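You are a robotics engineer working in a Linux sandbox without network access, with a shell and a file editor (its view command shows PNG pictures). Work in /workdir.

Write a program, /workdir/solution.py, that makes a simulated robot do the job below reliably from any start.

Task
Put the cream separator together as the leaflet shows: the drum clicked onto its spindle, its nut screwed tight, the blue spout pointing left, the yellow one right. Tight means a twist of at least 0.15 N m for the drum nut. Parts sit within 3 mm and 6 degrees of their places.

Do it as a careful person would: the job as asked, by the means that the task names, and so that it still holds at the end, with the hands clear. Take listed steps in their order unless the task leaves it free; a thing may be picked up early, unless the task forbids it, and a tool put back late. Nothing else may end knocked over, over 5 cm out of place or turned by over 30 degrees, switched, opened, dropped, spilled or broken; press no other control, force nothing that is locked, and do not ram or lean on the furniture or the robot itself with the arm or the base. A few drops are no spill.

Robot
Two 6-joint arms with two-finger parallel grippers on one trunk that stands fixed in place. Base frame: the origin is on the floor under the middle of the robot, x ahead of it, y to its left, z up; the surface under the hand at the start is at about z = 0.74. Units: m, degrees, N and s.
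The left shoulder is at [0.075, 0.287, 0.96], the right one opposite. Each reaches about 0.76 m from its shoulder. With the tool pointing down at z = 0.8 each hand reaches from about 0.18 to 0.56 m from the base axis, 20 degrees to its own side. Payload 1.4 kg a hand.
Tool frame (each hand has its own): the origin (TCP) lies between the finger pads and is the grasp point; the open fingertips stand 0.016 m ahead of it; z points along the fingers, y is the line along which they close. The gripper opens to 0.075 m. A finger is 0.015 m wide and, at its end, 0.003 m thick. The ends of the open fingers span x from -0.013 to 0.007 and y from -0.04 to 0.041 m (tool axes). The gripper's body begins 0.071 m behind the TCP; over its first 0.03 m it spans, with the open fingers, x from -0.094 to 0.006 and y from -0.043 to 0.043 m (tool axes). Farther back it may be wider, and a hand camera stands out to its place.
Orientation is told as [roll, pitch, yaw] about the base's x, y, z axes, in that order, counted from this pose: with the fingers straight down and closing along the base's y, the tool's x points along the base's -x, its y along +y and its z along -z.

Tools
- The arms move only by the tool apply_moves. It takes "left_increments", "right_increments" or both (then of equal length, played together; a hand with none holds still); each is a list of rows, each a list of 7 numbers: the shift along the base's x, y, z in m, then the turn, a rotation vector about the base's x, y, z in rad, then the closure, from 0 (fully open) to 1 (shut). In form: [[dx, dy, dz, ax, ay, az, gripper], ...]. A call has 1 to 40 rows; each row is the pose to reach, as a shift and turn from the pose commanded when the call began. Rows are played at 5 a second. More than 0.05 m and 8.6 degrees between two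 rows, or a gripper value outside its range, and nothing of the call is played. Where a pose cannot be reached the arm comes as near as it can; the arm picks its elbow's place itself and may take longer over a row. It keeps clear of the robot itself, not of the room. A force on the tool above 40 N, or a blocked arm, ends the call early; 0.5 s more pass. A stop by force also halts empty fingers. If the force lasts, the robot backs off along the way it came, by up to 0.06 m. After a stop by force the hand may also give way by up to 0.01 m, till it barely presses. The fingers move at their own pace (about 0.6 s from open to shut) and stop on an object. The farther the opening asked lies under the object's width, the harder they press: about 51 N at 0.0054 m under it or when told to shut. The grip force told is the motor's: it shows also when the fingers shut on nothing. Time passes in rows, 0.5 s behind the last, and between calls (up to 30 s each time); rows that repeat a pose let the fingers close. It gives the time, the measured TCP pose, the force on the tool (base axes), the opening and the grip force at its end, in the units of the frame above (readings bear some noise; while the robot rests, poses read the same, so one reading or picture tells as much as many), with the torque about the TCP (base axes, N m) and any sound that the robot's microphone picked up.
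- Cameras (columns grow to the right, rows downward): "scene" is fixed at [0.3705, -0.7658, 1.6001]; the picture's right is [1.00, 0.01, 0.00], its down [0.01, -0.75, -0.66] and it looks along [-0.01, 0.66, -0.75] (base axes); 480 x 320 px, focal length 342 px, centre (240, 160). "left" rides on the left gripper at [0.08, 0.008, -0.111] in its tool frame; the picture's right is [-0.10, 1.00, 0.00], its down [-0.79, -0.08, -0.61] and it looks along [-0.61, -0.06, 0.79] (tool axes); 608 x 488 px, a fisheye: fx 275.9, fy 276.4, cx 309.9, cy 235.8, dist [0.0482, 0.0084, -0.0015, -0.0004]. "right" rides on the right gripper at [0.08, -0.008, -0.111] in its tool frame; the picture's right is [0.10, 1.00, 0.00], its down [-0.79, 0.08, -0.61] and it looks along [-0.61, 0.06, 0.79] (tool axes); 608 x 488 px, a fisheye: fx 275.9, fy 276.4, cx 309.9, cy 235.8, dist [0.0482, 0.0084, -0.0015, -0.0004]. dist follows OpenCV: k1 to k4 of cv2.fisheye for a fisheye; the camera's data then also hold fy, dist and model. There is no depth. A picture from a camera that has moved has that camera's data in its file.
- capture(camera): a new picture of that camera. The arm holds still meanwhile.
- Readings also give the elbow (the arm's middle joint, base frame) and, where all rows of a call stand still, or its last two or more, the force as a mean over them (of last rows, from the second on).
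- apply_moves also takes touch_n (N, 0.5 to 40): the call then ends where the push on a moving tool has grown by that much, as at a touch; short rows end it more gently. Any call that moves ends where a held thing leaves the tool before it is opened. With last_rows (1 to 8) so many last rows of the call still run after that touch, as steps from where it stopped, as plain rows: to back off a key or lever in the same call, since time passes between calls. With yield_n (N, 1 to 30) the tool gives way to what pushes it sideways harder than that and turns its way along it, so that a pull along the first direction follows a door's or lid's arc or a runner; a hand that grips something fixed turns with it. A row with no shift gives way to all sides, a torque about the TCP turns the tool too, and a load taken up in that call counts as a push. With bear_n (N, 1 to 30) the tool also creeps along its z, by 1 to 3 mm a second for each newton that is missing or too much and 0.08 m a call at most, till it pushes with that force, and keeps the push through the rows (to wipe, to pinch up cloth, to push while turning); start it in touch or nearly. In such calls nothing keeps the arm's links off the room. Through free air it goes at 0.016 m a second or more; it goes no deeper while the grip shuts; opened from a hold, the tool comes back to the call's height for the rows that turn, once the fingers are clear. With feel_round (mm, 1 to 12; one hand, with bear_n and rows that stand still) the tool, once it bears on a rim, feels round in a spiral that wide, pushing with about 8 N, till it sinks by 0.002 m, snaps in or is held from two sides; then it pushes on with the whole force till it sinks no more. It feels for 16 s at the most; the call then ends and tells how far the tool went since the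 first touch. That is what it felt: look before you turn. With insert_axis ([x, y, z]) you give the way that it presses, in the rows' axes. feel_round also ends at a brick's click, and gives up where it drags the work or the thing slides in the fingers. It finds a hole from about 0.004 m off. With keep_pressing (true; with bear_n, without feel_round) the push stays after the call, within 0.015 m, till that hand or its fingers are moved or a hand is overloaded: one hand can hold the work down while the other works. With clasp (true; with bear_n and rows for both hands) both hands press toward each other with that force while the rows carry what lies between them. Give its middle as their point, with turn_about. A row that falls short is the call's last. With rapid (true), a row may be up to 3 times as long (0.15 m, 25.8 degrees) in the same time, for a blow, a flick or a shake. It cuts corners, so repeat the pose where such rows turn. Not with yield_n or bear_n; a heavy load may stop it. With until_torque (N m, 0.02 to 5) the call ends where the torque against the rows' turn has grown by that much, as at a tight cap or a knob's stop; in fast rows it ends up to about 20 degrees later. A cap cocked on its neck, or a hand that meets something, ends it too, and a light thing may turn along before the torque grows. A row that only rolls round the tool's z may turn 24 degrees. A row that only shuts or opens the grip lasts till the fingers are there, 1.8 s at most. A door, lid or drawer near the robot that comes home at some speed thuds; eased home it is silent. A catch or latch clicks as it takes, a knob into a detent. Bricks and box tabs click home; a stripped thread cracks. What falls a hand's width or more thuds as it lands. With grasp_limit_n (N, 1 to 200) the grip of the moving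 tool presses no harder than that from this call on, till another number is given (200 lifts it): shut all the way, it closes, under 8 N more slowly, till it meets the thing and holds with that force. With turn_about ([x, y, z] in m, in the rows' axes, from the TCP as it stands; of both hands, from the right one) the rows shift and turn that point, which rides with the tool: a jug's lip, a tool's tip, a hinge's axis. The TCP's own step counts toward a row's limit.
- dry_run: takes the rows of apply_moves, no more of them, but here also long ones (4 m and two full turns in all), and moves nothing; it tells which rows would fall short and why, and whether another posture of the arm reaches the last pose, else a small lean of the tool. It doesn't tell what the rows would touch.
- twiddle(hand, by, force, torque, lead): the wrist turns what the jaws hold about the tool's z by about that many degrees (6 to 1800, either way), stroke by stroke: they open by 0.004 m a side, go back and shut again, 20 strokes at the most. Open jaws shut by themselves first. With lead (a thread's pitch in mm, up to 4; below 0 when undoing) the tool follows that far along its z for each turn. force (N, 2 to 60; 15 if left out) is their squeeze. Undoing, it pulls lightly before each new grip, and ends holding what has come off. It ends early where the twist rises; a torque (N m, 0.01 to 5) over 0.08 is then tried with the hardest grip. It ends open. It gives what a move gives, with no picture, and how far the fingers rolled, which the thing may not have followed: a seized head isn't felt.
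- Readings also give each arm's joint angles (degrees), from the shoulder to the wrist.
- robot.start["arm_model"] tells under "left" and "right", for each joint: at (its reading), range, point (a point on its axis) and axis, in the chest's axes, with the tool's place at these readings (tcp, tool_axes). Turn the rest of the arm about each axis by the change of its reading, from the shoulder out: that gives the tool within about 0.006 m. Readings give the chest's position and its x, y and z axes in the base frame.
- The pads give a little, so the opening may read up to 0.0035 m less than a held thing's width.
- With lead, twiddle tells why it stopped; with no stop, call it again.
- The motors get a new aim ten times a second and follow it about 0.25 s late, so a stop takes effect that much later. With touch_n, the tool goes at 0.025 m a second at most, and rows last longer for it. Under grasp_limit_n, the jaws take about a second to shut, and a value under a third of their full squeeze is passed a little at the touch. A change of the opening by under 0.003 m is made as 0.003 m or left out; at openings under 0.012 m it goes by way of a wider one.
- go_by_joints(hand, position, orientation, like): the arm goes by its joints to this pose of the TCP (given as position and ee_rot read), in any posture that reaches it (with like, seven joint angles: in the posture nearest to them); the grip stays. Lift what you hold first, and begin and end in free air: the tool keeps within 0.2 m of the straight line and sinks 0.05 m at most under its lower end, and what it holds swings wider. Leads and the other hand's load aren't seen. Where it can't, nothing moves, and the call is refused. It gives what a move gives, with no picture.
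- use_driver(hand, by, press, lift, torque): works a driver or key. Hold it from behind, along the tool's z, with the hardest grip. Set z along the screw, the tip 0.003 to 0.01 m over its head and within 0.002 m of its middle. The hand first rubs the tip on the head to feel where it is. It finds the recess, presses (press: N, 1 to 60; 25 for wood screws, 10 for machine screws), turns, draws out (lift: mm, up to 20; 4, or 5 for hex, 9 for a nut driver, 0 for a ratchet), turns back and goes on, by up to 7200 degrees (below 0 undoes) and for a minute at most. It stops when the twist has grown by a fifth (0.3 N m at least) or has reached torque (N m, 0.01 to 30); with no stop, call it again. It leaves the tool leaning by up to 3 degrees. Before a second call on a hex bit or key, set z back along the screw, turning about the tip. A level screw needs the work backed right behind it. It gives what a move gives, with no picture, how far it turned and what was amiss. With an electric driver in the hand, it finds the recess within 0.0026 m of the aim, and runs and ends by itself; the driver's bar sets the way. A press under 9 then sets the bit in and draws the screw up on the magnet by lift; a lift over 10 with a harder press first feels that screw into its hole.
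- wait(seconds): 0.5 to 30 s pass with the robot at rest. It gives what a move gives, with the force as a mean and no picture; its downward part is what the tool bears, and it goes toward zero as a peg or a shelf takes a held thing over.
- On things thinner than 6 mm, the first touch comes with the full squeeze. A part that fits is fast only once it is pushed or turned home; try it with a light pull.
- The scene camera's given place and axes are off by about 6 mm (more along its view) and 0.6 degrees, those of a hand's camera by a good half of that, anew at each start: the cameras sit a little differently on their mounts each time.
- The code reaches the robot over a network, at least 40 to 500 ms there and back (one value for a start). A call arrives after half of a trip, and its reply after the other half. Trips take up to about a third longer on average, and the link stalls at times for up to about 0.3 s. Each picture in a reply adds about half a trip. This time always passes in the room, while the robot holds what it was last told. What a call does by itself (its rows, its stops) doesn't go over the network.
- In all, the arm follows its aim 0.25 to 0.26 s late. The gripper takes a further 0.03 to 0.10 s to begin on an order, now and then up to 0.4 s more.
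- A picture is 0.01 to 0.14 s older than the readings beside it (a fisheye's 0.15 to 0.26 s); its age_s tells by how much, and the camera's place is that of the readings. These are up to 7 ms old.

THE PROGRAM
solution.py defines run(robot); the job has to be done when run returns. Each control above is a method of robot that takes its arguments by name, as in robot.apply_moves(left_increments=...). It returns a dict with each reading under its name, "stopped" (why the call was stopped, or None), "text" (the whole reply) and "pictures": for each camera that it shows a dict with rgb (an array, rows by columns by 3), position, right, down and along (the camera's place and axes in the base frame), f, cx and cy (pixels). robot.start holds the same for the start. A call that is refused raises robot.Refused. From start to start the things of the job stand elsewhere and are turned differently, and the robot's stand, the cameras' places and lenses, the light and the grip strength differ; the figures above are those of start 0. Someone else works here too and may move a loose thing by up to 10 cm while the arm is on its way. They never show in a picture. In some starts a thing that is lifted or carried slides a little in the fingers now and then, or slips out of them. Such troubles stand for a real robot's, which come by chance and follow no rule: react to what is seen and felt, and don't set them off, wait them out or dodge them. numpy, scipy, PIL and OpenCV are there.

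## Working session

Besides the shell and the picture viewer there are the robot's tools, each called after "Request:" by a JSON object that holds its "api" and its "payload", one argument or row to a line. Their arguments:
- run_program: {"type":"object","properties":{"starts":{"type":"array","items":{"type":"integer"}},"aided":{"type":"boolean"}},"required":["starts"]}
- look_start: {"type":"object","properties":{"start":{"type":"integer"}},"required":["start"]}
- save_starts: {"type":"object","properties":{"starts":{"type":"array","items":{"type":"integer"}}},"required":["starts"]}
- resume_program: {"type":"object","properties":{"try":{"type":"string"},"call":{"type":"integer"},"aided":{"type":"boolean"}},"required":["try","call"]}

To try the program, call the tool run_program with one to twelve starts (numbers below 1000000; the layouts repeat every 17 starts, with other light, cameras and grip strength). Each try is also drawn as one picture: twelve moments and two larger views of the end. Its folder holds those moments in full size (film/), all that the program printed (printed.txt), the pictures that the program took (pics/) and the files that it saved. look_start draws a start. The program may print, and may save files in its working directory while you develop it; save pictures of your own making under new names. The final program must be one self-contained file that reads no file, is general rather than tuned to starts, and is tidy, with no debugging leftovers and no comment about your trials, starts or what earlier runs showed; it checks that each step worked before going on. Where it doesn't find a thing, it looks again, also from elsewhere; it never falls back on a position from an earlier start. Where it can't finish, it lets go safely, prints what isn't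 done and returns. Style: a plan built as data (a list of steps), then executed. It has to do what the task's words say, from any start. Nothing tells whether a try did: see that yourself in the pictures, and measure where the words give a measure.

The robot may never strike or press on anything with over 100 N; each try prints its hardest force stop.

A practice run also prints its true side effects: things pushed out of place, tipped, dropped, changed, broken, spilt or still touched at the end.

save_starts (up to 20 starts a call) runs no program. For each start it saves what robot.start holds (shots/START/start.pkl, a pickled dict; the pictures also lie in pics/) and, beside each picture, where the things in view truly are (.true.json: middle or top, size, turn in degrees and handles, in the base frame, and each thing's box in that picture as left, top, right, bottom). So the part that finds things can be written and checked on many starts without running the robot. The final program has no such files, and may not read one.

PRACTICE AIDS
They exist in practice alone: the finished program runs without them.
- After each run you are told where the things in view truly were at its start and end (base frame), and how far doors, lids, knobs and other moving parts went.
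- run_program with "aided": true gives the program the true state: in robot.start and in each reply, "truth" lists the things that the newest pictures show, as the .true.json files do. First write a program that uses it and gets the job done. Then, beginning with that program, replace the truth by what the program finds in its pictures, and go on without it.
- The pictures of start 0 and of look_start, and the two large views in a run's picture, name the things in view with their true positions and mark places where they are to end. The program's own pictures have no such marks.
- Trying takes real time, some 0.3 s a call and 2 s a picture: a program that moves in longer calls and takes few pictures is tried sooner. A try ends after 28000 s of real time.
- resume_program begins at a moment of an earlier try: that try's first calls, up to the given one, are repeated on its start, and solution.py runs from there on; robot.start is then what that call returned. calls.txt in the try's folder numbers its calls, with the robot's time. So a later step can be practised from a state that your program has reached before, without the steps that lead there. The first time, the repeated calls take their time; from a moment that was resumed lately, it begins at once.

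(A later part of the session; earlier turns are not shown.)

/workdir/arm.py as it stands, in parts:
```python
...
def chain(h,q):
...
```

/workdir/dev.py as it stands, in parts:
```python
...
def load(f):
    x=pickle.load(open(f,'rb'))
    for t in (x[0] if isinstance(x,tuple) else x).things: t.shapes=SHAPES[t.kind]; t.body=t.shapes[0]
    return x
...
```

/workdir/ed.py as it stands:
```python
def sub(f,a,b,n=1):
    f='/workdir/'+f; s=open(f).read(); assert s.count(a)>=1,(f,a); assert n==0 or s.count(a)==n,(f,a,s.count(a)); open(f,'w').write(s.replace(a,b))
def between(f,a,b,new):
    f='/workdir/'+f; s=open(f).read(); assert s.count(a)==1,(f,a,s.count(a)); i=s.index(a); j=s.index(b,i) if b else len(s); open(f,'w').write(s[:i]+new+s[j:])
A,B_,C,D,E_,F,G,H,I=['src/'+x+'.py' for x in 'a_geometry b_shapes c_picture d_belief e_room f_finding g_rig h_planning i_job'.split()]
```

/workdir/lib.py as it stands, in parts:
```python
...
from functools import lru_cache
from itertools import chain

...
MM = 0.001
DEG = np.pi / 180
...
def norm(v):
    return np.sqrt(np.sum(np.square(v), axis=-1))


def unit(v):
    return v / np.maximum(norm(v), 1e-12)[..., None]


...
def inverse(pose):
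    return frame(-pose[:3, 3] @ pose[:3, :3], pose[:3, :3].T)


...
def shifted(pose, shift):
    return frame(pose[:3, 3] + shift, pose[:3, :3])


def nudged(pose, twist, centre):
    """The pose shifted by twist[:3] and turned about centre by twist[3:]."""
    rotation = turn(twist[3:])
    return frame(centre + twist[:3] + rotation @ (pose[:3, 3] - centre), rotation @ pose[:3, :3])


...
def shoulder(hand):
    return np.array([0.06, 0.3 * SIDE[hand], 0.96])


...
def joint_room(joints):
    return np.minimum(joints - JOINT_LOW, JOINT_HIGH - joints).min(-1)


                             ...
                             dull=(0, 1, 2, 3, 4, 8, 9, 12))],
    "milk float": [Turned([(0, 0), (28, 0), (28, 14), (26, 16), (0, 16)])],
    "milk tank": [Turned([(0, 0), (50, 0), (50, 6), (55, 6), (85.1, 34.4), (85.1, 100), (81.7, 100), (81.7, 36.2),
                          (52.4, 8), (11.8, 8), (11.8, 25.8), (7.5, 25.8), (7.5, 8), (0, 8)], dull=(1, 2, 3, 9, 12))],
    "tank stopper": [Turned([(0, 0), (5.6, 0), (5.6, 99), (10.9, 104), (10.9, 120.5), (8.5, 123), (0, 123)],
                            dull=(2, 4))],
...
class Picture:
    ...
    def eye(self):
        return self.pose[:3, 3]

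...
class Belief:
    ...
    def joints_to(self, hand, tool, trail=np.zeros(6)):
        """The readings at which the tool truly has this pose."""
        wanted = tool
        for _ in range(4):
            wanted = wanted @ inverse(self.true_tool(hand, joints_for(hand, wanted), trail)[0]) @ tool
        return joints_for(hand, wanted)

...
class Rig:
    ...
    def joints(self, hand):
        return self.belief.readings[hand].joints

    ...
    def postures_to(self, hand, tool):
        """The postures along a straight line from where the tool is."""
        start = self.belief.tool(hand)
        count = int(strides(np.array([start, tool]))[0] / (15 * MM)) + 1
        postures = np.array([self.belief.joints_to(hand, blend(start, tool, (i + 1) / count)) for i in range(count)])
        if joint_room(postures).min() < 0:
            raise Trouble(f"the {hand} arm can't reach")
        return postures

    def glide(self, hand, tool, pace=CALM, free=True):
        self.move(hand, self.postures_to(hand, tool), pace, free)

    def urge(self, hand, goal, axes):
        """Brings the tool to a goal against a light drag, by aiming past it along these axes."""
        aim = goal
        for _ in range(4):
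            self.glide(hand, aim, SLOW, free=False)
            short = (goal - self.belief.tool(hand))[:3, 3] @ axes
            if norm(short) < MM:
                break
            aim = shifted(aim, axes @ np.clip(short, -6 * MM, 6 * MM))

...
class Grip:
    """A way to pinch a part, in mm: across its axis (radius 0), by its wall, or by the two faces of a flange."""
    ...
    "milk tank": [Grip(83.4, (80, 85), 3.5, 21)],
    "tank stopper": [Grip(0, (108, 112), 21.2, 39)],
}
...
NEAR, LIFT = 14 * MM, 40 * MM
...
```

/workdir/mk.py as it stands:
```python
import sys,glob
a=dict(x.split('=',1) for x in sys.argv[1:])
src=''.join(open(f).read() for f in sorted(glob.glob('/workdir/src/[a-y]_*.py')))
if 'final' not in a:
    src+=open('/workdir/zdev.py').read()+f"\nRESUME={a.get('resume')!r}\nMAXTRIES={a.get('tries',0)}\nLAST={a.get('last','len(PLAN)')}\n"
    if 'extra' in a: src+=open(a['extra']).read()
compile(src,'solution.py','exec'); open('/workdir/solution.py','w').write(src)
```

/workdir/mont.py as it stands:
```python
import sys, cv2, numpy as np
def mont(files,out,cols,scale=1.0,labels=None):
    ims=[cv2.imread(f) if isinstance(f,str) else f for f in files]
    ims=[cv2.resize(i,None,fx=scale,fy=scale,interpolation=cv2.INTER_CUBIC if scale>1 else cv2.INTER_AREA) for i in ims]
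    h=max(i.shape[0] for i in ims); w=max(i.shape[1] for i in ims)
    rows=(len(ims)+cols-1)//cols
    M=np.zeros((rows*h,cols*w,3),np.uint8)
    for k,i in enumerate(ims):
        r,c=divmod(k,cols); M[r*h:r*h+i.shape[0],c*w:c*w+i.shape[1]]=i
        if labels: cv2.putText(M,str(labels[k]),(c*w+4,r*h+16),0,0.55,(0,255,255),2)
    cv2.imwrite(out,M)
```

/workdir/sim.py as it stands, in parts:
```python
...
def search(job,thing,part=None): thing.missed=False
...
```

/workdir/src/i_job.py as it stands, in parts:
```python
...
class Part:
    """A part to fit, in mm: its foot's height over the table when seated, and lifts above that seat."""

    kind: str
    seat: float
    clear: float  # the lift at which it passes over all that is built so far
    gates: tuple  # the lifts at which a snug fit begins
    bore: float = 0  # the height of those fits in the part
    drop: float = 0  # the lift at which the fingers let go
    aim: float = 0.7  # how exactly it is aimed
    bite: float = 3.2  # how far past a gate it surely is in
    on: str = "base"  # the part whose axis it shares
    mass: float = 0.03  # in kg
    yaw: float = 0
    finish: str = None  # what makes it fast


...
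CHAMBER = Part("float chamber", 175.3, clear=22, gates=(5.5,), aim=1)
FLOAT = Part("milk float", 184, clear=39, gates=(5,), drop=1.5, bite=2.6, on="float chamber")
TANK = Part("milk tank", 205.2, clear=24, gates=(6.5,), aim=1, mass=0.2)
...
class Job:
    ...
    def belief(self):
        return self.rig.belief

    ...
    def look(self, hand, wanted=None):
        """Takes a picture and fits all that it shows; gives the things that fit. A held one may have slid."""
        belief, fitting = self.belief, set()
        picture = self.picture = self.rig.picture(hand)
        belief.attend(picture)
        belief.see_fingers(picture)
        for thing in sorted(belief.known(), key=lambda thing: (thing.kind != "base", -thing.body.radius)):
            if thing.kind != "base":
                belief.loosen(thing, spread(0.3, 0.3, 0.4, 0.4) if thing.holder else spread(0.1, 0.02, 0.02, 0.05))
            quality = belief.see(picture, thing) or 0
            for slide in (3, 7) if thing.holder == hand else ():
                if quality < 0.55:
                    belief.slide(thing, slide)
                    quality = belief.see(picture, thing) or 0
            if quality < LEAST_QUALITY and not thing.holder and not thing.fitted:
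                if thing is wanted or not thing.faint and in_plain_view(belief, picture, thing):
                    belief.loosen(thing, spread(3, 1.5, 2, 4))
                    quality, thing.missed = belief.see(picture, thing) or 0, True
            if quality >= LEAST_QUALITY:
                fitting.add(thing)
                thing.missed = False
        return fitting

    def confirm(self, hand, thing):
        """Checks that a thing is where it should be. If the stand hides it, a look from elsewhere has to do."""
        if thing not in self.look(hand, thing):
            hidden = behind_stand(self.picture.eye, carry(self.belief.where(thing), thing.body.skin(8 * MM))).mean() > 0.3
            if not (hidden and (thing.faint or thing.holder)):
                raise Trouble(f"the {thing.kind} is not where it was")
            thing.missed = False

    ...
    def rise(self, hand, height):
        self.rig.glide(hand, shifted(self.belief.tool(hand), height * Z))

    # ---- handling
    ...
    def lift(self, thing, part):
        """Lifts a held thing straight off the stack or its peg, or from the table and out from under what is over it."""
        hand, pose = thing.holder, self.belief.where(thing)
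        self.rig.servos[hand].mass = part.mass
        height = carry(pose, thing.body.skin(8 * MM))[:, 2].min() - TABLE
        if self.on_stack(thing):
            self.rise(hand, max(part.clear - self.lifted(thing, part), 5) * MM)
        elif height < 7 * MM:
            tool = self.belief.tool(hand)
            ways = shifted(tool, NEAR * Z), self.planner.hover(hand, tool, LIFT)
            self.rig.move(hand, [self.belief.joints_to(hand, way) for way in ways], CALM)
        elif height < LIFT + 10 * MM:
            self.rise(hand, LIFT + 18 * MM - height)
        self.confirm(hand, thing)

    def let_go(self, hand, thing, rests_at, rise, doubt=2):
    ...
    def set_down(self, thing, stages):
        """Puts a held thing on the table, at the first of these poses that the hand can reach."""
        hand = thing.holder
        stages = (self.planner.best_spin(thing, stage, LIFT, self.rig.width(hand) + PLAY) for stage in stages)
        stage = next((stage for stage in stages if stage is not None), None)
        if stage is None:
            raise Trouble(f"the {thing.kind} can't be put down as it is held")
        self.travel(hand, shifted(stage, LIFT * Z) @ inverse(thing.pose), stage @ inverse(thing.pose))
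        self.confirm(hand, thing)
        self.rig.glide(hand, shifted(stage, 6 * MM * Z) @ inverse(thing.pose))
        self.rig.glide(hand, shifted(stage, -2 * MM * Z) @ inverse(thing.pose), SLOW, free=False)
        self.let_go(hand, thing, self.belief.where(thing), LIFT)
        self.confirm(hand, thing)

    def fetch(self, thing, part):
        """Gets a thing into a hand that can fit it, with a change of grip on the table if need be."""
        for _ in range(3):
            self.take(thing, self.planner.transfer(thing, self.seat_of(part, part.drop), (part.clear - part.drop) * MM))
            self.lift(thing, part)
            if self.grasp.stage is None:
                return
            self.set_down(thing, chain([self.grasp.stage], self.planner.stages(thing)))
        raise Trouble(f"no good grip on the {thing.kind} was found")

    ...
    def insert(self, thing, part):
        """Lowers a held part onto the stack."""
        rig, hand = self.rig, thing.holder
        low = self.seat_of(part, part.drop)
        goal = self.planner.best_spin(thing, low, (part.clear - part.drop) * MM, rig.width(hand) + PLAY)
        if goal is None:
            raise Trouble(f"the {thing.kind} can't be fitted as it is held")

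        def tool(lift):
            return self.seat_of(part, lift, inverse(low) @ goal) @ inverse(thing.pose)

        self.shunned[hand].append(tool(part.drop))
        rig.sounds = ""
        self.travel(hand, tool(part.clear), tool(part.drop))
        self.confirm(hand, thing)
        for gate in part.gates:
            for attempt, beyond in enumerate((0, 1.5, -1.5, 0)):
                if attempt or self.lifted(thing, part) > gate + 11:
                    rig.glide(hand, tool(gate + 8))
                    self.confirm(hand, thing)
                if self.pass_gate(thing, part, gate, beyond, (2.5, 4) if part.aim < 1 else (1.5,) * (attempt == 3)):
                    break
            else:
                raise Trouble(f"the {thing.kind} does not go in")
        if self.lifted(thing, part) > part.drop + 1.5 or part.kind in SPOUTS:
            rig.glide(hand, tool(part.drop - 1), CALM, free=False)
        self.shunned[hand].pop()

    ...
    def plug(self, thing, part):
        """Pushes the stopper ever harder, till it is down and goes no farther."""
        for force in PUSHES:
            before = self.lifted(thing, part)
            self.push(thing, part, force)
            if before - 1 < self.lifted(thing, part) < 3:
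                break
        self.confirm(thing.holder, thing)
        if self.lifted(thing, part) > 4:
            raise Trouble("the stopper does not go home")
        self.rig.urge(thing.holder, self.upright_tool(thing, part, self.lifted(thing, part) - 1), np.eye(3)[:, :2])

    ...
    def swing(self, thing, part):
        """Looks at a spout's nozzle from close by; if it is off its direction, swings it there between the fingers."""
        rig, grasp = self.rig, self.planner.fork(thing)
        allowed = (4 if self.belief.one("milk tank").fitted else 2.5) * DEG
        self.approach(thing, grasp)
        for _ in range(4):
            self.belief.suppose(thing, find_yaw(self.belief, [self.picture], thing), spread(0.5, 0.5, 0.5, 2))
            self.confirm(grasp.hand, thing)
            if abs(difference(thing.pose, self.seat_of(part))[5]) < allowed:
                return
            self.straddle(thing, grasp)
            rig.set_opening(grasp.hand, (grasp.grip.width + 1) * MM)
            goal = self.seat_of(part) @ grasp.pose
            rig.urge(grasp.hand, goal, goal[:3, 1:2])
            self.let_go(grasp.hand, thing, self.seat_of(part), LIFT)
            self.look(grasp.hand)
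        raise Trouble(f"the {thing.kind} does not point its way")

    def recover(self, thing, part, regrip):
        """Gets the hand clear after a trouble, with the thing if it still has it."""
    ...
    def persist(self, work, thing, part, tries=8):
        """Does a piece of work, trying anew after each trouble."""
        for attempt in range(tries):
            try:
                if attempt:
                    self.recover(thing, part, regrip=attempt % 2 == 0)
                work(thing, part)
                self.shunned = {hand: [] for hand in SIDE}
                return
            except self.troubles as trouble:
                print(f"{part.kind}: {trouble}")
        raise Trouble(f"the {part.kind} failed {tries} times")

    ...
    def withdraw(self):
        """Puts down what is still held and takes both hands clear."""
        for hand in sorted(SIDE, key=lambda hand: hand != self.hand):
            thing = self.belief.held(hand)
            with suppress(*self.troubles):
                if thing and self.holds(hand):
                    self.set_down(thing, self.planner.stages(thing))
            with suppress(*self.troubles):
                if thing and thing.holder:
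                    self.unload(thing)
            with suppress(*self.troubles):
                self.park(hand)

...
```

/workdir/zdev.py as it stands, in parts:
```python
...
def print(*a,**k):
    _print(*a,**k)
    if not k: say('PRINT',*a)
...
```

```bash
cd /workdir && cat sh.py; python3 sh.py 048_start18 621 631 full
```

```text
# usage: sh.py RUN n1 n2 ... [raw|full] : zoomed overlays of logged looks
import sys,glob,pickle,cv2,numpy as np
from mont import mont
run=glob.glob('/workdir/runs/'+sys.argv[1]+'*')[0]; opt=[a for a in sys.argv[2:] if not a.isdigit()]; ims=[]; ns=[int(a) for a in sys.argv[2:] if a.isdigit()]
U=lambda v:v/np.linalg.norm(v)
for n in ns:
    d=pickle.load(open(f'{run}/look{n:04}.pkl','rb')); im=cv2.imdecode(d['jpg'],1); o=d['pose'][:3,3]; R=d['pose'][:3,:3]
    def proj(p):
        c=(p-o)@R; r=np.maximum(np.hypot(c[...,0],c[...,1]),1e-9); t=np.minimum(np.arctan2(r,c[...,2]),1.6); return c[...,:2]*(t*np.polyval(d['bend'],t*t)/r)[...,None]*d['focal']+d['centre']
    if 'full' in opt:
        im=im[:370].copy()
        if 'raw' not in opt:
            for u,v in proj(d['edges']): cv2.circle(im,(int(round(u)),int(round(v))),0,(255,0,255),-1)
        ims.append(cv2.rotate(im,cv2.ROTATE_180)); continue
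    W=400; a=d['target']-o; D=np.linalg.norm(a); a=a/D; r=U(np.cross(a,[0,0,1])); dn=np.cross(a,r); f=W/2/min(d['half']/D,1.0)
    u,v=np.meshgrid(np.arange(W)-W/2,np.arange(W)-W/2); m=proj(o+(a+u[...,None]/f*r+v[...,None]/f*dn)).astype(np.float32)
    im=cv2.remap(im,m[...,0],m[...,1],cv2.INTER_LANCZOS4); c=d['edges']-o
    if 'raw' not in opt:
        for x,y,z in zip(c@r,c@dn,c@a):
            if z>0.01: cv2.circle(im,(int(round(x/z*f+W/2)),int(round(y/z*f+W/2))),1,(255,0,255),-1)
    ims.append(im)
mont(ims,'/workdir/v/a.png',min(len(ims),3 if 'full' in opt else 4),labels=ns)
```

View /workdir/v/a.png

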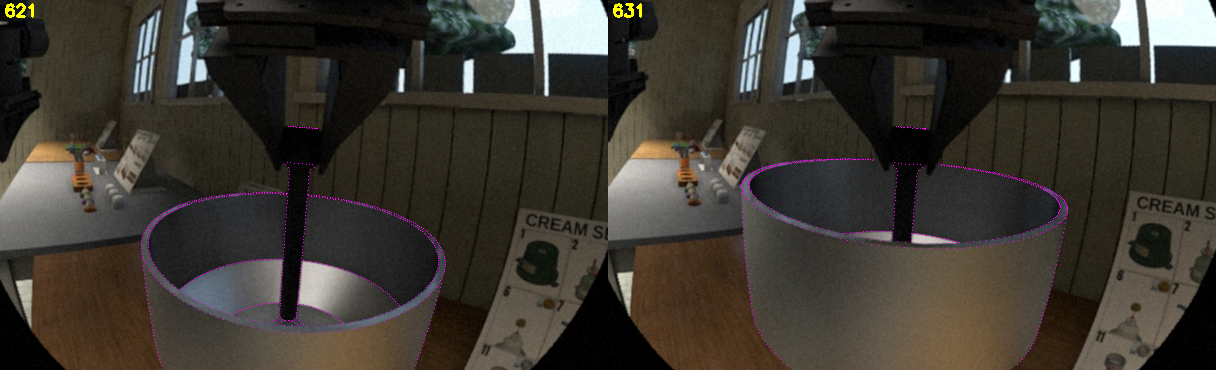

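```bash
cd /workdir && cat > t42.py <<'E'
import glob,re,numpy as np
np.set_printoptions(precision=1,suppress=True)
def V(s): return np.array(s.split(),float)
for f in sorted(glob.glob('runs/0[3-9]*/trace.txt')):
    L=open(f).read().split('\n')
    i=[k for k,l in enumerate(L) if 'TAKE tank stopper' in l]
    if not i: continue
    out=[]
    for l in L[i[-1]:]:
        m=re.search(r'\[([-\d. ]+)\] tilt\[([-\d. ]+)\] yaw(-?\d+)',l)
        if 'TRUTH' in l: out.append(l[l.index('[0.'):l.index('[0.')+36]); break
        if m and ('look' in l or 'push' in l and 0 or 'move 12' in l):
            p,t,y=V(m[1]),V(m[2]),np.radians(float(m[3]))
            if np.hypot(*p[:2])>30:
                if 'look' in l: out.append(f'({p[0]:.1f},{p[1]:.1f},{p[2]:.1f})')
            elif p[2]<226: R=np.array([[np.cos(y),np.sin(y)],[-np.sin(y),np.cos(y)]]); out.append(('L' if 'look' in l else 'm')+str(R@p[:2])+str(R@t))
    print(f[5:16],re.search(r'tilt\S+',L[i[-1]])[0],' '.join(out))
E
python3 t42.py; cat src/c_picture.py | sed -n 95,202p
```

```text
034_start6/ tilt40 (66.8,-433.1,12.2) (66.9,-432.8,12.3) (62.8,-432.1,51.3) m[ 0.  -0.2][-1.7  0.7] L[-0.1 -0.1][-0.3  0.2] [0.404, 0.03, 1.025], -40.0, 3, [0.9
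035_start6/ tilt40 (66.9,-433.1,12.2) (66.9,-432.8,12.3) (71.9,-432.4,52.6) L[ 0.1 -0.4][-1.8  0.8] L[-2.2 -0.4][-0.6  0.3] L[-1.7  0. ][-0.8  0.4] L[-1.2 -0.6][-0.3  0.2]
036_start1/ tilt50 (89.4,-397.4,10.0) (89.6,-397.4,10.0) (84.3,-397.5,46.9) m[1.2 0.4][-1.1 -0. ] m[-5.2  0.4][0.7 0. ] L[-4.7  0.4][0.6 0.1] [0.453, 0.078, 1.015], -49.0, 2, [0.
037_start1/ tilt50 (89.4,-397.1,10.0) (89.6,-397.2,10.1) (83.9,-397.8,46.9) m[ 2.1 -0.1][-1.2  0.2] L[ 0.8 -0.1][0.1 0.3] L[ 0.9 -0.1][-0.4  0.2]
038_start1/ tilt50 (89.4,-397.4,10.0) (89.6,-397.2,10.0) (88.8,-397.1,47.7) m[1.9 0.1][-1.2  0.1] L[-0.4  0.4][0.4 0. ] L[0.4 0.3][-0.5 -0.1]
044_start27 tilt30 (35.8,-390.8,10.7) (36.0,-390.8,10.7) (38.0,-392.1,55.1) m[1.2 0.3][-1.6  0.4] L[1.4 0.4][-0.2  0.1] [0.353, 0.031, 1.015], -24.0, 1, [0.
045_start21 tilt40 (60.2,-405.7,10.8) (60.4,-405.7,10.8) (61.1,-404.6,57.2) m[1.1 1. ][-1.3  0.2] L[0.3 1.2][0.2 0. ] [0.404, 0.03, 1.015], -27.0, 1, [0.9
046_start19 tilt40 (86.5,-412.7,11.1) (86.7,-412.6,11.0) (76.5,-411.2,51.7) m[2.4 0.1][-1.4  0.1] L[ 1.9 -0.4][-0.   0.2] [0.355, 0.031, 1.015], -17.0, 0, [0.
047_start24 tilt40 (28.1,-422.3,10.6) (28.2,-422.6,10.6) (28.5,-423.9,57.0) m[-0.3  0.5][-0.8  0.6] L[-0.9  0.1][ 0.5 -0.3] [0.355, 0.078, 1.015], -12.0, 1, [0.
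047_start25 tilt50 (82.7,-355.4,10.8) (83.0,-355.9,10.7) (84.2,-355.2,57.9) m[1.4 0.8][-1.1  0.3] L[ 0.9 -0.3][0.3 0.2] [0.504, -0.021, 1.015], -45.0, 0, [0
047_start26 tilt40 (49.9,-407.4,10.9) (50.2,-407.7,10.9) (51.1,-409.1,58.2) m[2.3 0. ][-1.2  0.3] L[ 2.1 -0.3][ 0.1 -0.2] [0.357, -0.018, 1.015], -31.0, 2, [0
047_start31 tilt40 (70.6,-417.2,10.3) (70.7,-417.3,10.3) (71.1,-418.2,57.9) m[ 1.3 -0.4][-1.3  0.3] L[ 0.6 -0.6][ 0.1 -0. ] [0.355, 0.031, 1.015], -27.0, 1, [0.
048_start18 tilt50 (89.3,-397.3,10.8) (89.5,-397.2,10.8) (89.2,-397.0,52.6) m[3.  0.8][-1.3 -0.2] L[2.6 0.8][-0.2 -0.1] [0.452, 0.077, 1.015], -52.0, 1, [0.
048_start20 tilt40 (56.9,-388.8,10.9) (56.9,-388.4,10.9) (55.9,-387.7,54.0) m[0.6 0.9][-1.6  0.2] L[-0.9  0.2][ 0.3 -0.1] [0.405, 0.03, 1.015], -39.0, 1, [0.9
048_start22 tilt40 (59.7,-420.5,10.5) (60.0,-420.7,10.5) (58.3,-420.4,53.5) m[ 1.3 -1.3][-1.3  0.4] L[ 1.2 -0.1][ 0.3 -0.1] [0.405, -0.02, 1.015], -33.0, 1, [0.
048_start23 tilt40 (65.5,-432.9,10.8) (65.7,-432.6,10.8) (65.2,-432.0,56.0) m[3.8 1.9][-1.6 -0. ] L[2.3 1.6][ 0.2 -0.1] [0.406, 0.032, 1.015], -49.0, 1, [0.
048_start28 tilt40 (130.0,-397.1,10.6) (130.3,-397.1,10.6) (128.1,-397.3,55.2) m[ 2.5 -0.1][-1.5  0.3] L[ 1.3 -0.3][ 0.1 -0. ] [0.356, -0.018, 1.015], -39.0, 1, [0
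048_start32 tilt40 (94.0,-387.5,10.5) (94.1,-387.9,10.5) (95.3,-388.0,57.7) m[1.8 0.6][-1.4  0.3] L[0.3 0.8][ 0.5 -0.1] [0.404, 0.031, 1.015], -15.0, 1, [0.
048_start33 tilt50 (60.7,-386.8,10.9) (60.8,-386.9,10.9) (62.3,-386.0,56.7) m[1.5 0.6][-1.4 -0.1] L[ 1.  -0.5][0.1 0.1] [0.405, 0.129, 1.015], -36.0, 0, [0.
        return self.maps[blur]

    def wood(self):
        """The table's colour, where enough of it shows."""
        colours = self.rgb[self.cells(self.project(TABLE_TOP[self.shows(TABLE_TOP)]))].astype(float) + 6
        brown = (colours[:, 0] > 1.1 * colours[:, 1]) & (colours[:, 1] > colours[:, 2])
        return np.median(colours[brown], 0) if brown.sum() > 150 else None

    def hue_score(self, pixels, hue, wood):
        """From 0 to 1, how much the pixels have this hue; "pale" is all that isn't "brown" as wood is."""
        if hue not in self.maps:
            shade = np.log((smooth(self.rgb.astype(np.float32), 0.8) + 6) / wood.astype(np.float32))
            tint = shade[..., ::2] - shade[..., 1:2]
            if hue in ("pale", "brown"):
                score = (tint @ [-1, 0.5] > 0.28) == (hue == "pale")
            else:
                score = np.exp(-0.5 * np.sum(((tint - HUES[hue][:2]) / HUES[hue][2:]) ** 2, axis=2))
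            if hue == "black":
                score *= np.clip(-3 * shade[..., 1] - 0.9, 0, 1)
            self.maps[hue] = (255 * score).astype(np.uint8)
        return self.maps[hue][self.cells(pixels)] * np.float32(1 / 255)

    def edge_score(self, pixels, normals, blur):
        layer = np.rint(np.arctan2(normals[..., 1], normals[..., 0]) * DIRECTIONS / np.pi).astype(int) % DIRECTIONS
        return self.edge_map(blur)[(layer, *self.cells(pixels))] * np.float32(1 / 255)

    def match(self, pixels, normals, within):
        """How far along each normal the nearest clear edge lies, and how far to trust it."""
        steps = np.arange(-2 * within - 3, 2 * within + 4) * 0.5
        lines = (pixels[:, None] + steps[:, None] * normals[:, None]).astype(np.float32)
        along = (normals[:, None, ::-1] * [1, -1]).astype(np.float32)
        tone = sum(cv2.remap(self.tone, lines + k * along, None, cv2.INTER_LINEAR) for k in (-1, 0, 1)) / 3
        rise, steps = norm(tone[:, 2:] - tone[:, :-2]), steps[2:-2]
        before, here, after = rise[:, :-2], rise[:, 1:-1], rise[:, 2:]
        merit = ((here >= before) & (here > after) & (np.abs(steps) <= within)) * np.sqrt(np.maximum(here - 0.12, 0))
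        merit = merit * np.exp(-0.5 * (steps / (0.6 * within)) ** 2)
        best = np.arange(len(pixels)), merit.argmax(1)
        a, b, c = before[best], here[best], after[best]
        offset = steps[best[1]] + 0.25 * (c - a) / np.maximum(2 * b - a - c, 1e-6)
        found = merit[best] > 0
        return offset * found, found * b * b / (b * b + 0.3**2)


def root(covariance):
    values, vectors = np.linalg.eigh(covariance)
    return vectors * np.sqrt(np.maximum(values, 0))


def search_outline(picture, points, tangents, centre, covariance):
    """The twist that lays an outline best onto the picture's edges, within its uncertainty."""
    few = slice(None, None, max(1, len(points) // 90))
    pixels, normals, follow = picture.linear(points[few], tangents[few], centre)
    scale = root(covariance)
    follow = follow @ scale
    spreads, axes = np.linalg.eigh(np.einsum("nij,nik->jk", follow, follow) / len(pixels))
    spreads = np.sqrt(np.maximum(spreads, 1e-12))
    if spreads[-1] < 0.9:
        return np.zeros(6)
    tries = 1.3 * RANDOM.normal(size=(int(np.clip(150 * spreads[-1] * spreads[-2] ** 0.5, 400, 6000)), 6))
    tries[0] = 0
    for blur, jitter in [(4, 3), (4, 2), (2, 2), (2, 1.2), (1, 1), (1, 0.6), (1, 0.4)]:
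        if blur > 1 and blur > spreads[-1] / 1.5:
            continue
        places = pixels + (tries @ follow.reshape(-1, 6).T).reshape(len(tries), -1, 2)
        merit = picture.edge_score(places, normals, blur).mean(1) - 0.003 * np.sum(tries**2, axis=1)
        best = tries[np.argsort(-merit)[:8 * blur + 4]]
        step = RANDOM.normal(size=(len(best) * 30, 6)) * np.minimum(jitter / spreads, 0.4)
        tries = np.vstack([best, np.repeat(best, 30, 0) + step @ axes.T])
    return scale @ best[0]


@dataclass
class Sighting:
    """What one picture tells of a thing's pose: information about a twist from the expected one."""

    information: np.ndarray
    pull: np.ndarray
    quality: float
    surprise: float
    count: int


def fit_outline(picture, outline, centre, covariance):
    """Fits an outline, a function of the twist from its expected pose; None if too little shows."""
    points, tangents = outline(np.zeros(6))
    if len(points) < 14:
        return None
    twist = search_outline(picture, points, tangents, centre, covariance)
    for within in (3, 2, 1.5, 1.5):
        points, tangents = outline(twist)
        if len(points) < 14:
            return None
        pixels, normals, follow = picture.linear(points, tangents, centre + twist[:3])
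        offset, trust = picture.match(pixels, normals, within)
        slope = np.einsum("ni,nij->nj", normals, follow)
        weight = trust / (1 + (offset / (0.3 * within)) ** 2) / 0.5**2
        information = slope.T @ (slope * weight[:, None])
        pull = slope.T @ (weight * offset) + information @ twist
        twist = covariance @ np.linalg.solve(np.eye(6) + information @ covariance, pull)
    distance = norm(centre - picture.eye)
    sight = unit(centre - picture.eye)
    wobble = np.diag([(0.0006 * distance) ** 2] * 3 + [(0.25 * DEG) ** 2] * 3)
    wobble[:3, :3] += (0.003 * distance) ** 2 * np.outer(sight, sight)
    soften = np.linalg.inv(np.eye(6) + information @ wobble)
    information, pull = soften @ information, soften @ pull
    weighed = np.linalg.solve(np.eye(6) + information @ covariance, pull)
    quality = np.mean(trust * np.exp(-0.5 * (offset / 0.6) ** 2))
    return Sighting(information, pull, quality, np.sqrt(abs(weighed @ covariance @ weighed)), len(points))
```

```bash
cd /workdir && cat > t43.py <<'E'
import glob,re,sys,numpy as np,pickle,collections
np.set_printoptions(precision=1,suppress=True,linewidth=200)
def V(s): return np.array(s.split(),float)
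R=collections.defaultdict(list)
for f in sorted(sum([glob.glob(f'runs/{p}*/trace.txt') for p in sys.argv[1:]],[])):
    L=open(f).read().split('\n'); m=re.search(r'survey \[([-\d. ]+)\]',L[0]+L[1]+L[2]+''.join(L[3:8]))
    if not m: continue
    b=V(m[1])[:2]; b=np.round((b-[5,30])/50)*50+[5,30]
    for k,l in enumerate(L):
        if 'TRUTH' in l and 'look' in L[k-1]:
            T=eval(l[l.index('TRUTH')+6:])
            if len(T)!=1 or 'spout' in T[0][0]: continue
            m=re.search(r'^\[(\d+).*\[([-\d. ]+)\] tilt',L[k-1]); p=V(m[2]); t=np.array(T[0][1][:2])*1000-b
            if np.hypot(*t)>20: continue
            d=pickle.load(open(f[:-9]+f'look{int(m[1]):04}.pkl','rb')); v=d['target'][:2]-d['pose'][:2,3]; v/=np.hypot(*v); Q=np.array([v,[-v[1],v[0]]])
            R[T[0][0]].append(np.r_[Q@t,Q@(p[:2]-t),p[2]-(T[0][4][0]*1000-740)])
for k,v in R.items(): v=np.array(v); print(k,len(v),'true off',v.mean(0)[:2],v.std(0)[:2],'bias',v.mean(0)[2:],v.std(0)[2:])
E
python3 t43.py 044 047 048; for s in 17 18 20 22 23 28 33; do grep "CHECKPOINT 19" -A30 runs/048_start$s/trace.txt | grep -B3 "TRUTH.*float'" | head -3 | cut -c1-140; done
```

```text
cone disc 16 true off [ 0.2 -0.1] [0.5 0.5] bias [ 0.6  0.2 -0.8] [0.4 0.3 0.3]
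top disc 16 true off [ 0.  -0.1] [0.3 0.3] bias [ 0.7 -0.  -0.4] [0.2 0.2 0.2]
drum hood 16 true off [-0.1 -0.2] [0.5 0.5] bias [0.2 0.1 0.4] [0.4 0.3 0.1]
float chamber 15 true off [-0.  -0.2] [0.5 0.6] bias [-0.3  0.2  0. ] [0.3 0.3 0.2]
milk float 12 true off [-1.5 -0.3] [1.2 0.8] bias [ 0.9 -0.   0. ] [0.6 0.4 0.3]
milk tank 12 true off [-0.6 -0.3] [0.6 0.8] bias [0.3 0.3 0.1] [0.4 0.4 0.2]
[576 1190]   move 4.0 err [-0.2 -0.7 -0. ] [  0.3  -0.9 197. ] tilt[-0.3 -0.2] yaw-40 F [0.7 0.7 0.1]
[577 1192]   move 4.0 err [ 0.2 -0.3  2.1] [ -0.1  -0.6 184.4] tilt[ 1.1 -1.1] yaw-40 F [-0.7  0.8 -1.2]
[580 1196] look l base.65 floa.81 | floa [ -0.9   0.4 183.9] tilt[-0.1  0.2] yaw-40
[530 1115] look r base.68 floa.72 | floa [  0.1   0.2 197.5] tilt[-0.1 -0.1] yaw-50
[531 1118]   move 4.0 err [0.1 0.3 1.9] [ -0.3  -0.1 184.1] tilt[1.1 1.1] yaw-50 F [-2.8 -2.4 -1.5]
[534 1122] look r base.71 floa.77 | floa [ -0.1  -0.6 184.1] tilt[ 0. -0.] yaw-50
[501 1113]   move 4.0 err [-0.   0.3 -0.3] [  0.3   1.  197.9] tilt[-0.  -0.5] yaw0 F [-0.6 -0.5 -1.2]
[502 1116]   move 4.0 err [ 0.2 -0.1  1.6] [  0.    0.2 184. ] tilt[1.4 0.7] yaw-0 F [-2.2 -1.7 -1. ]
[505 1120] look r base.57 floa.74 | floa [ -0.3  -0.3 183.9] tilt[-0.2  0. ] yaw-0
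[508 1030]   move 4.0 err [-0.8 -0.1 -0.3] [ -0.4   0.5 194.9] tilt[0.1 0.1] yaw10 F [-1.8  1.2 -1. ]
[509 1032]   move 4.0 err [ 0.3 -0.   3.4] [ -0.7   0.8 185.5] tilt[ 1.2 -0.8] yaw10 F [-0.7  0.6 -1.1]
[512 1036] look l floa.74 | floa [ -1.2   0.9 184.6] tilt[-0.   0.4] yaw10
[488 1113]   move 4.0 err [-0.4 -0.3 -0.1] [  0.3   0.8 197.8] tilt[ 0.  -0.2] yaw-40 F [-0.5  0.3 -0.1]
[489 1115]   move 4.0 err [-0.1  0.3  2.6] [ -0.5   0.5 184.6] tilt[1.4 1.1] yaw-40 F [-1.2 -0.3 -0.6]
[492 1119] look r base.74 floa.75 | floa [ -0.8  -0.3 183.9] tilt[-0.2 -0.1] yaw-40
[587 1250]   move 4.0 err [-0.5 -0.1  0. ] [ -0.2   0.6 196.9] tilt[0.1 0.1] yaw50 F [-0.6  0.5 -0.9]
[588 1252]   move 4.0 err [-0.1 -0.6  2.3] [ -1.2   0.2 184.6] tilt[ 1.8 -0.8] yaw50 F [-1.8  0.1 -0.5]
[591 1256] look l base.69 floa.78 | floa [ -1.    1.3 183.7] tilt[0.  0.1] yaw50
```

```bash
cd /workdir && cat > e3.py <<'E'
from ed import *
sub(B_,'''[(0, 0), (28, 0), (28, 14), (26, 16), (0, 16)]''','''[(0, 0), (27.85, 0), (27.85, 14), (25.85, 16), (0, 16)]''')
sub(B_,'''(5.6, 99), (10.9, 104), (10.9, 120.5), (8.5, 123), (0, 123)]''','''(5.6, 98), (10.9, 103), (10.9, 119.5), (8.5, 122), (0, 122)]''')
sub(H,'''Grip(0, (108, 112), 21.2, 39)''','''Grip(0, (107, 111), 21.2, 39)''')
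sub(I,'''    bite: float = 3.2  # how far past a gate it surely is in
''','''    bite: float = 3.2  # how far past a gate it surely is in
    rubs: tuple = (2.5, 4)  # how far it may be rubbed about on a rim
''')
sub(I,'aim=1, ','aim=1, rubs=(), ',0)
sub(I,'aim=1)','aim=1, rubs=())',0)
sub(I,'bite=2.6, on=','bite=2.6, rubs=(), on=')
sub(I,'''(2.5, 4) if part.aim < 1 else (1.5,) * (attempt == 3)''','''part.rubs or (1.5,) * (attempt == 3)''')
sub(G,'''    def urge(self, hand, goal, axes):
        """Brings the tool to a goal against a light drag, by aiming past it along these axes."""''','''    def urge(self, hand, goal, axes, within):
        """Brings the tool near a goal against a light drag, by aiming past it along these axes."""''')
sub(G,'''            if norm(short) < MM:''','''            if norm(short) < within:''')
sub(I,'goal[:3, 1:2])','goal[:3, 1:2], MM)')
sub(I,'np.eye(3)[:, :2])','np.eye(3)[:, :2], 2.2 * MM)')
sub(G,'''        if joint_room(postures).min() < 0:
''','''        if joint_room(postures).min() < min(0, joint_room(self.joints(hand)) - 0.2 * DEG):
''')
sub(I,'''        self.rig.glide(hand, shifted(self.belief.tool(hand), height * Z))
''','''        """Takes the tool straight up or down; at the end of the arm's reach, it leans a little or goes less far."""
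        tool = self.belief.tool(hand)
        sideways = unit(np.cross(Z, tool[:3, 3] - shoulder(hand)))
        for share, lean in product((1, 0.6, 0.3), (0, -3, 3, -7, 7)):
            goal = nudged(tool, np.r_[share * height * Z, lean * DEG * sideways], tool[:3, 3])
            if joint_room(self.belief.joints_to(hand, goal)) > 0.5 * DEG:
                return self.rig.glide(hand, goal)
''')
sub(A,'from itertools import chain','from itertools import chain, product')
sub(I,'''            self.rise(hand, LIFT + 18 * MM - height)
        self.confirm(hand, thing)
''','''            self.rise(hand, LIFT + 18 * MM - height)
''')
sub(I,'''            self.lift(thing, part)
            if self.grasp.stage is None:''','''            self.lift(thing, part)
            self.confirm(self.hand, thing)
            if self.grasp.stage is None:''')
sub(I,'''            self.lift(thing, part)
            self.set_down(thing, chain([grasp.stage]''','''            self.lift(thing, part)
            self.confirm(grasp.hand, thing)
            self.set_down(thing, chain([grasp.stage]''')
sub(I,'''            self.lift(thing, part)
            if regrip:
''','''            self.lift(thing, part)
            if thing not in self.look(hand, thing) or regrip:
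''')
sub(I,'''stage @ inverse(thing.pose))
        self.confirm(hand, thing)
''','''stage @ inverse(thing.pose))
        self.look(hand, thing)
''')
sub(I,'for slide in (3, 7) if','for slide in (3, 7, 12) if')
sub(I,'''            try:
                if attempt:
                    self.recover(thing, part, regrip=attempt % 2 == 0)
                work(thing, part)''','''            with suppress(*self.troubles):
                if attempt:
                    self.recover(thing, part, regrip=attempt % 2 == 0)
            try:
                work(thing, part)''')
E
python3 e3.py; grep -n "^SKIM\|^CREAM\|^CHAMBER\|^FLOAT\|^TANK\|tank stopper\", 213" src/i_job.py; grep -n "CHECKPOINT 19" runs/048_start17/trace.txt runs/048_start32/trace.txt; python3 mk.py resume=048_start17/state19.pkl
```

```text
25:SKIM = Part("skim spout", 87.3, clear=102, gates=(12.5, 5.5), aim=1, rubs=(), yaw=90)
26:CREAM = Part("cream spout", 131.3, clear=58, gates=(5.5,), aim=1, rubs=(), yaw=-90)
27:CHAMBER = Part("float chamber", 175.3, clear=22, gates=(5.5,), aim=1, rubs=())
28:FLOAT = Part("milk float", 184, clear=39, gates=(5,), drop=1.5, bite=2.6, rubs=(), on="float chamber")
29:TANK = Part("milk tank", 205.2, clear=24, gates=(6.5,), aim=1, rubs=(), mass=0.2)
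45:    ("fit", Part("tank stopper", 213.2, clear=31, gates=(17.8,), aim=1, rubs=(), on="milk tank", finish="plug")),
runs/048_start17/trace.txt:342:[553 1235] CHECKPOINT 19 call 553
runs/048_start32/trace.txt:332:[518 1168] CHECKPOINT 19 call 518
```

Request:
{"api": "resume_program", "payload": {
  "try": "048_start17",
  "call": 553,
  "aided": true
}}

```text
start 17: the program ran to its end; ended at 1422 s after 92 calls; force stops 0; side effects: none; picture: runs/049_start17/film.png
truly, at the start (base frame, m): cone disc middle [0.255, -0.142, 0.771], turned -91.0 degrees; cone disc middle [0.253, -0.23, 0.771], turned -91.0 degrees; cone disc middle [0.252, -0.318, 0.771], turned -91.0 degrees; cone disc middle [0.343, -0.144, 0.771], turned -91.0 degrees; cone disc middle [0.341, -0.232, 0.771], turned -91.0 degrees; cone disc middle [0.34, -0.32, 0.771], turned -91.0 degrees; top disc middle [0.431, -0.145, 0.777], turned -91.0 degrees; drum hood middle [0.281, 0.127, 0.769], turned 82.0 degrees; skim spout middle [0.282, 0.287, 0.765], turned 91.0 degrees; cream spout middle [0.423, 0.311, 0.765], turned 93.0 degrees; float chamber middle [0.503, 0.524, 0.758], turned 24.0 degrees; milk float middle [0.524, 0.069, 0.748], turned -125.0 degrees; milk tank middle [0.603, 0.228, 0.79], turned -100.0 degrees; tank stopper middle [0.428, -0.321, 0.813], turned -91.0 degrees; drum bottom middle [0.3, -0.002, 0.762], turned -9.0 degrees; drum nut middle [0.512, -0.134, 0.746], turned -156.0 degrees
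truly, at the end (base frame, m): skim spout middle [0.406, 0.119, 0.852], turned 91.0 degrees; cream spout middle [0.405, 0.041, 0.896], turned -91.0 degrees; float chamber middle [0.405, 0.08, 0.933], turned -26.0 degrees; milk tank middle [0.406, 0.08, 0.995], turned -123.0 degrees; tank stopper middle [0.405, 0.079, 1.015], turned -61.0 degrees; drying board middle [0.341, -0.232, 0.762], turned -91.0 degrees
```

```bash
cd /workdir && python3 mk.py
```

```text
(no output)
```

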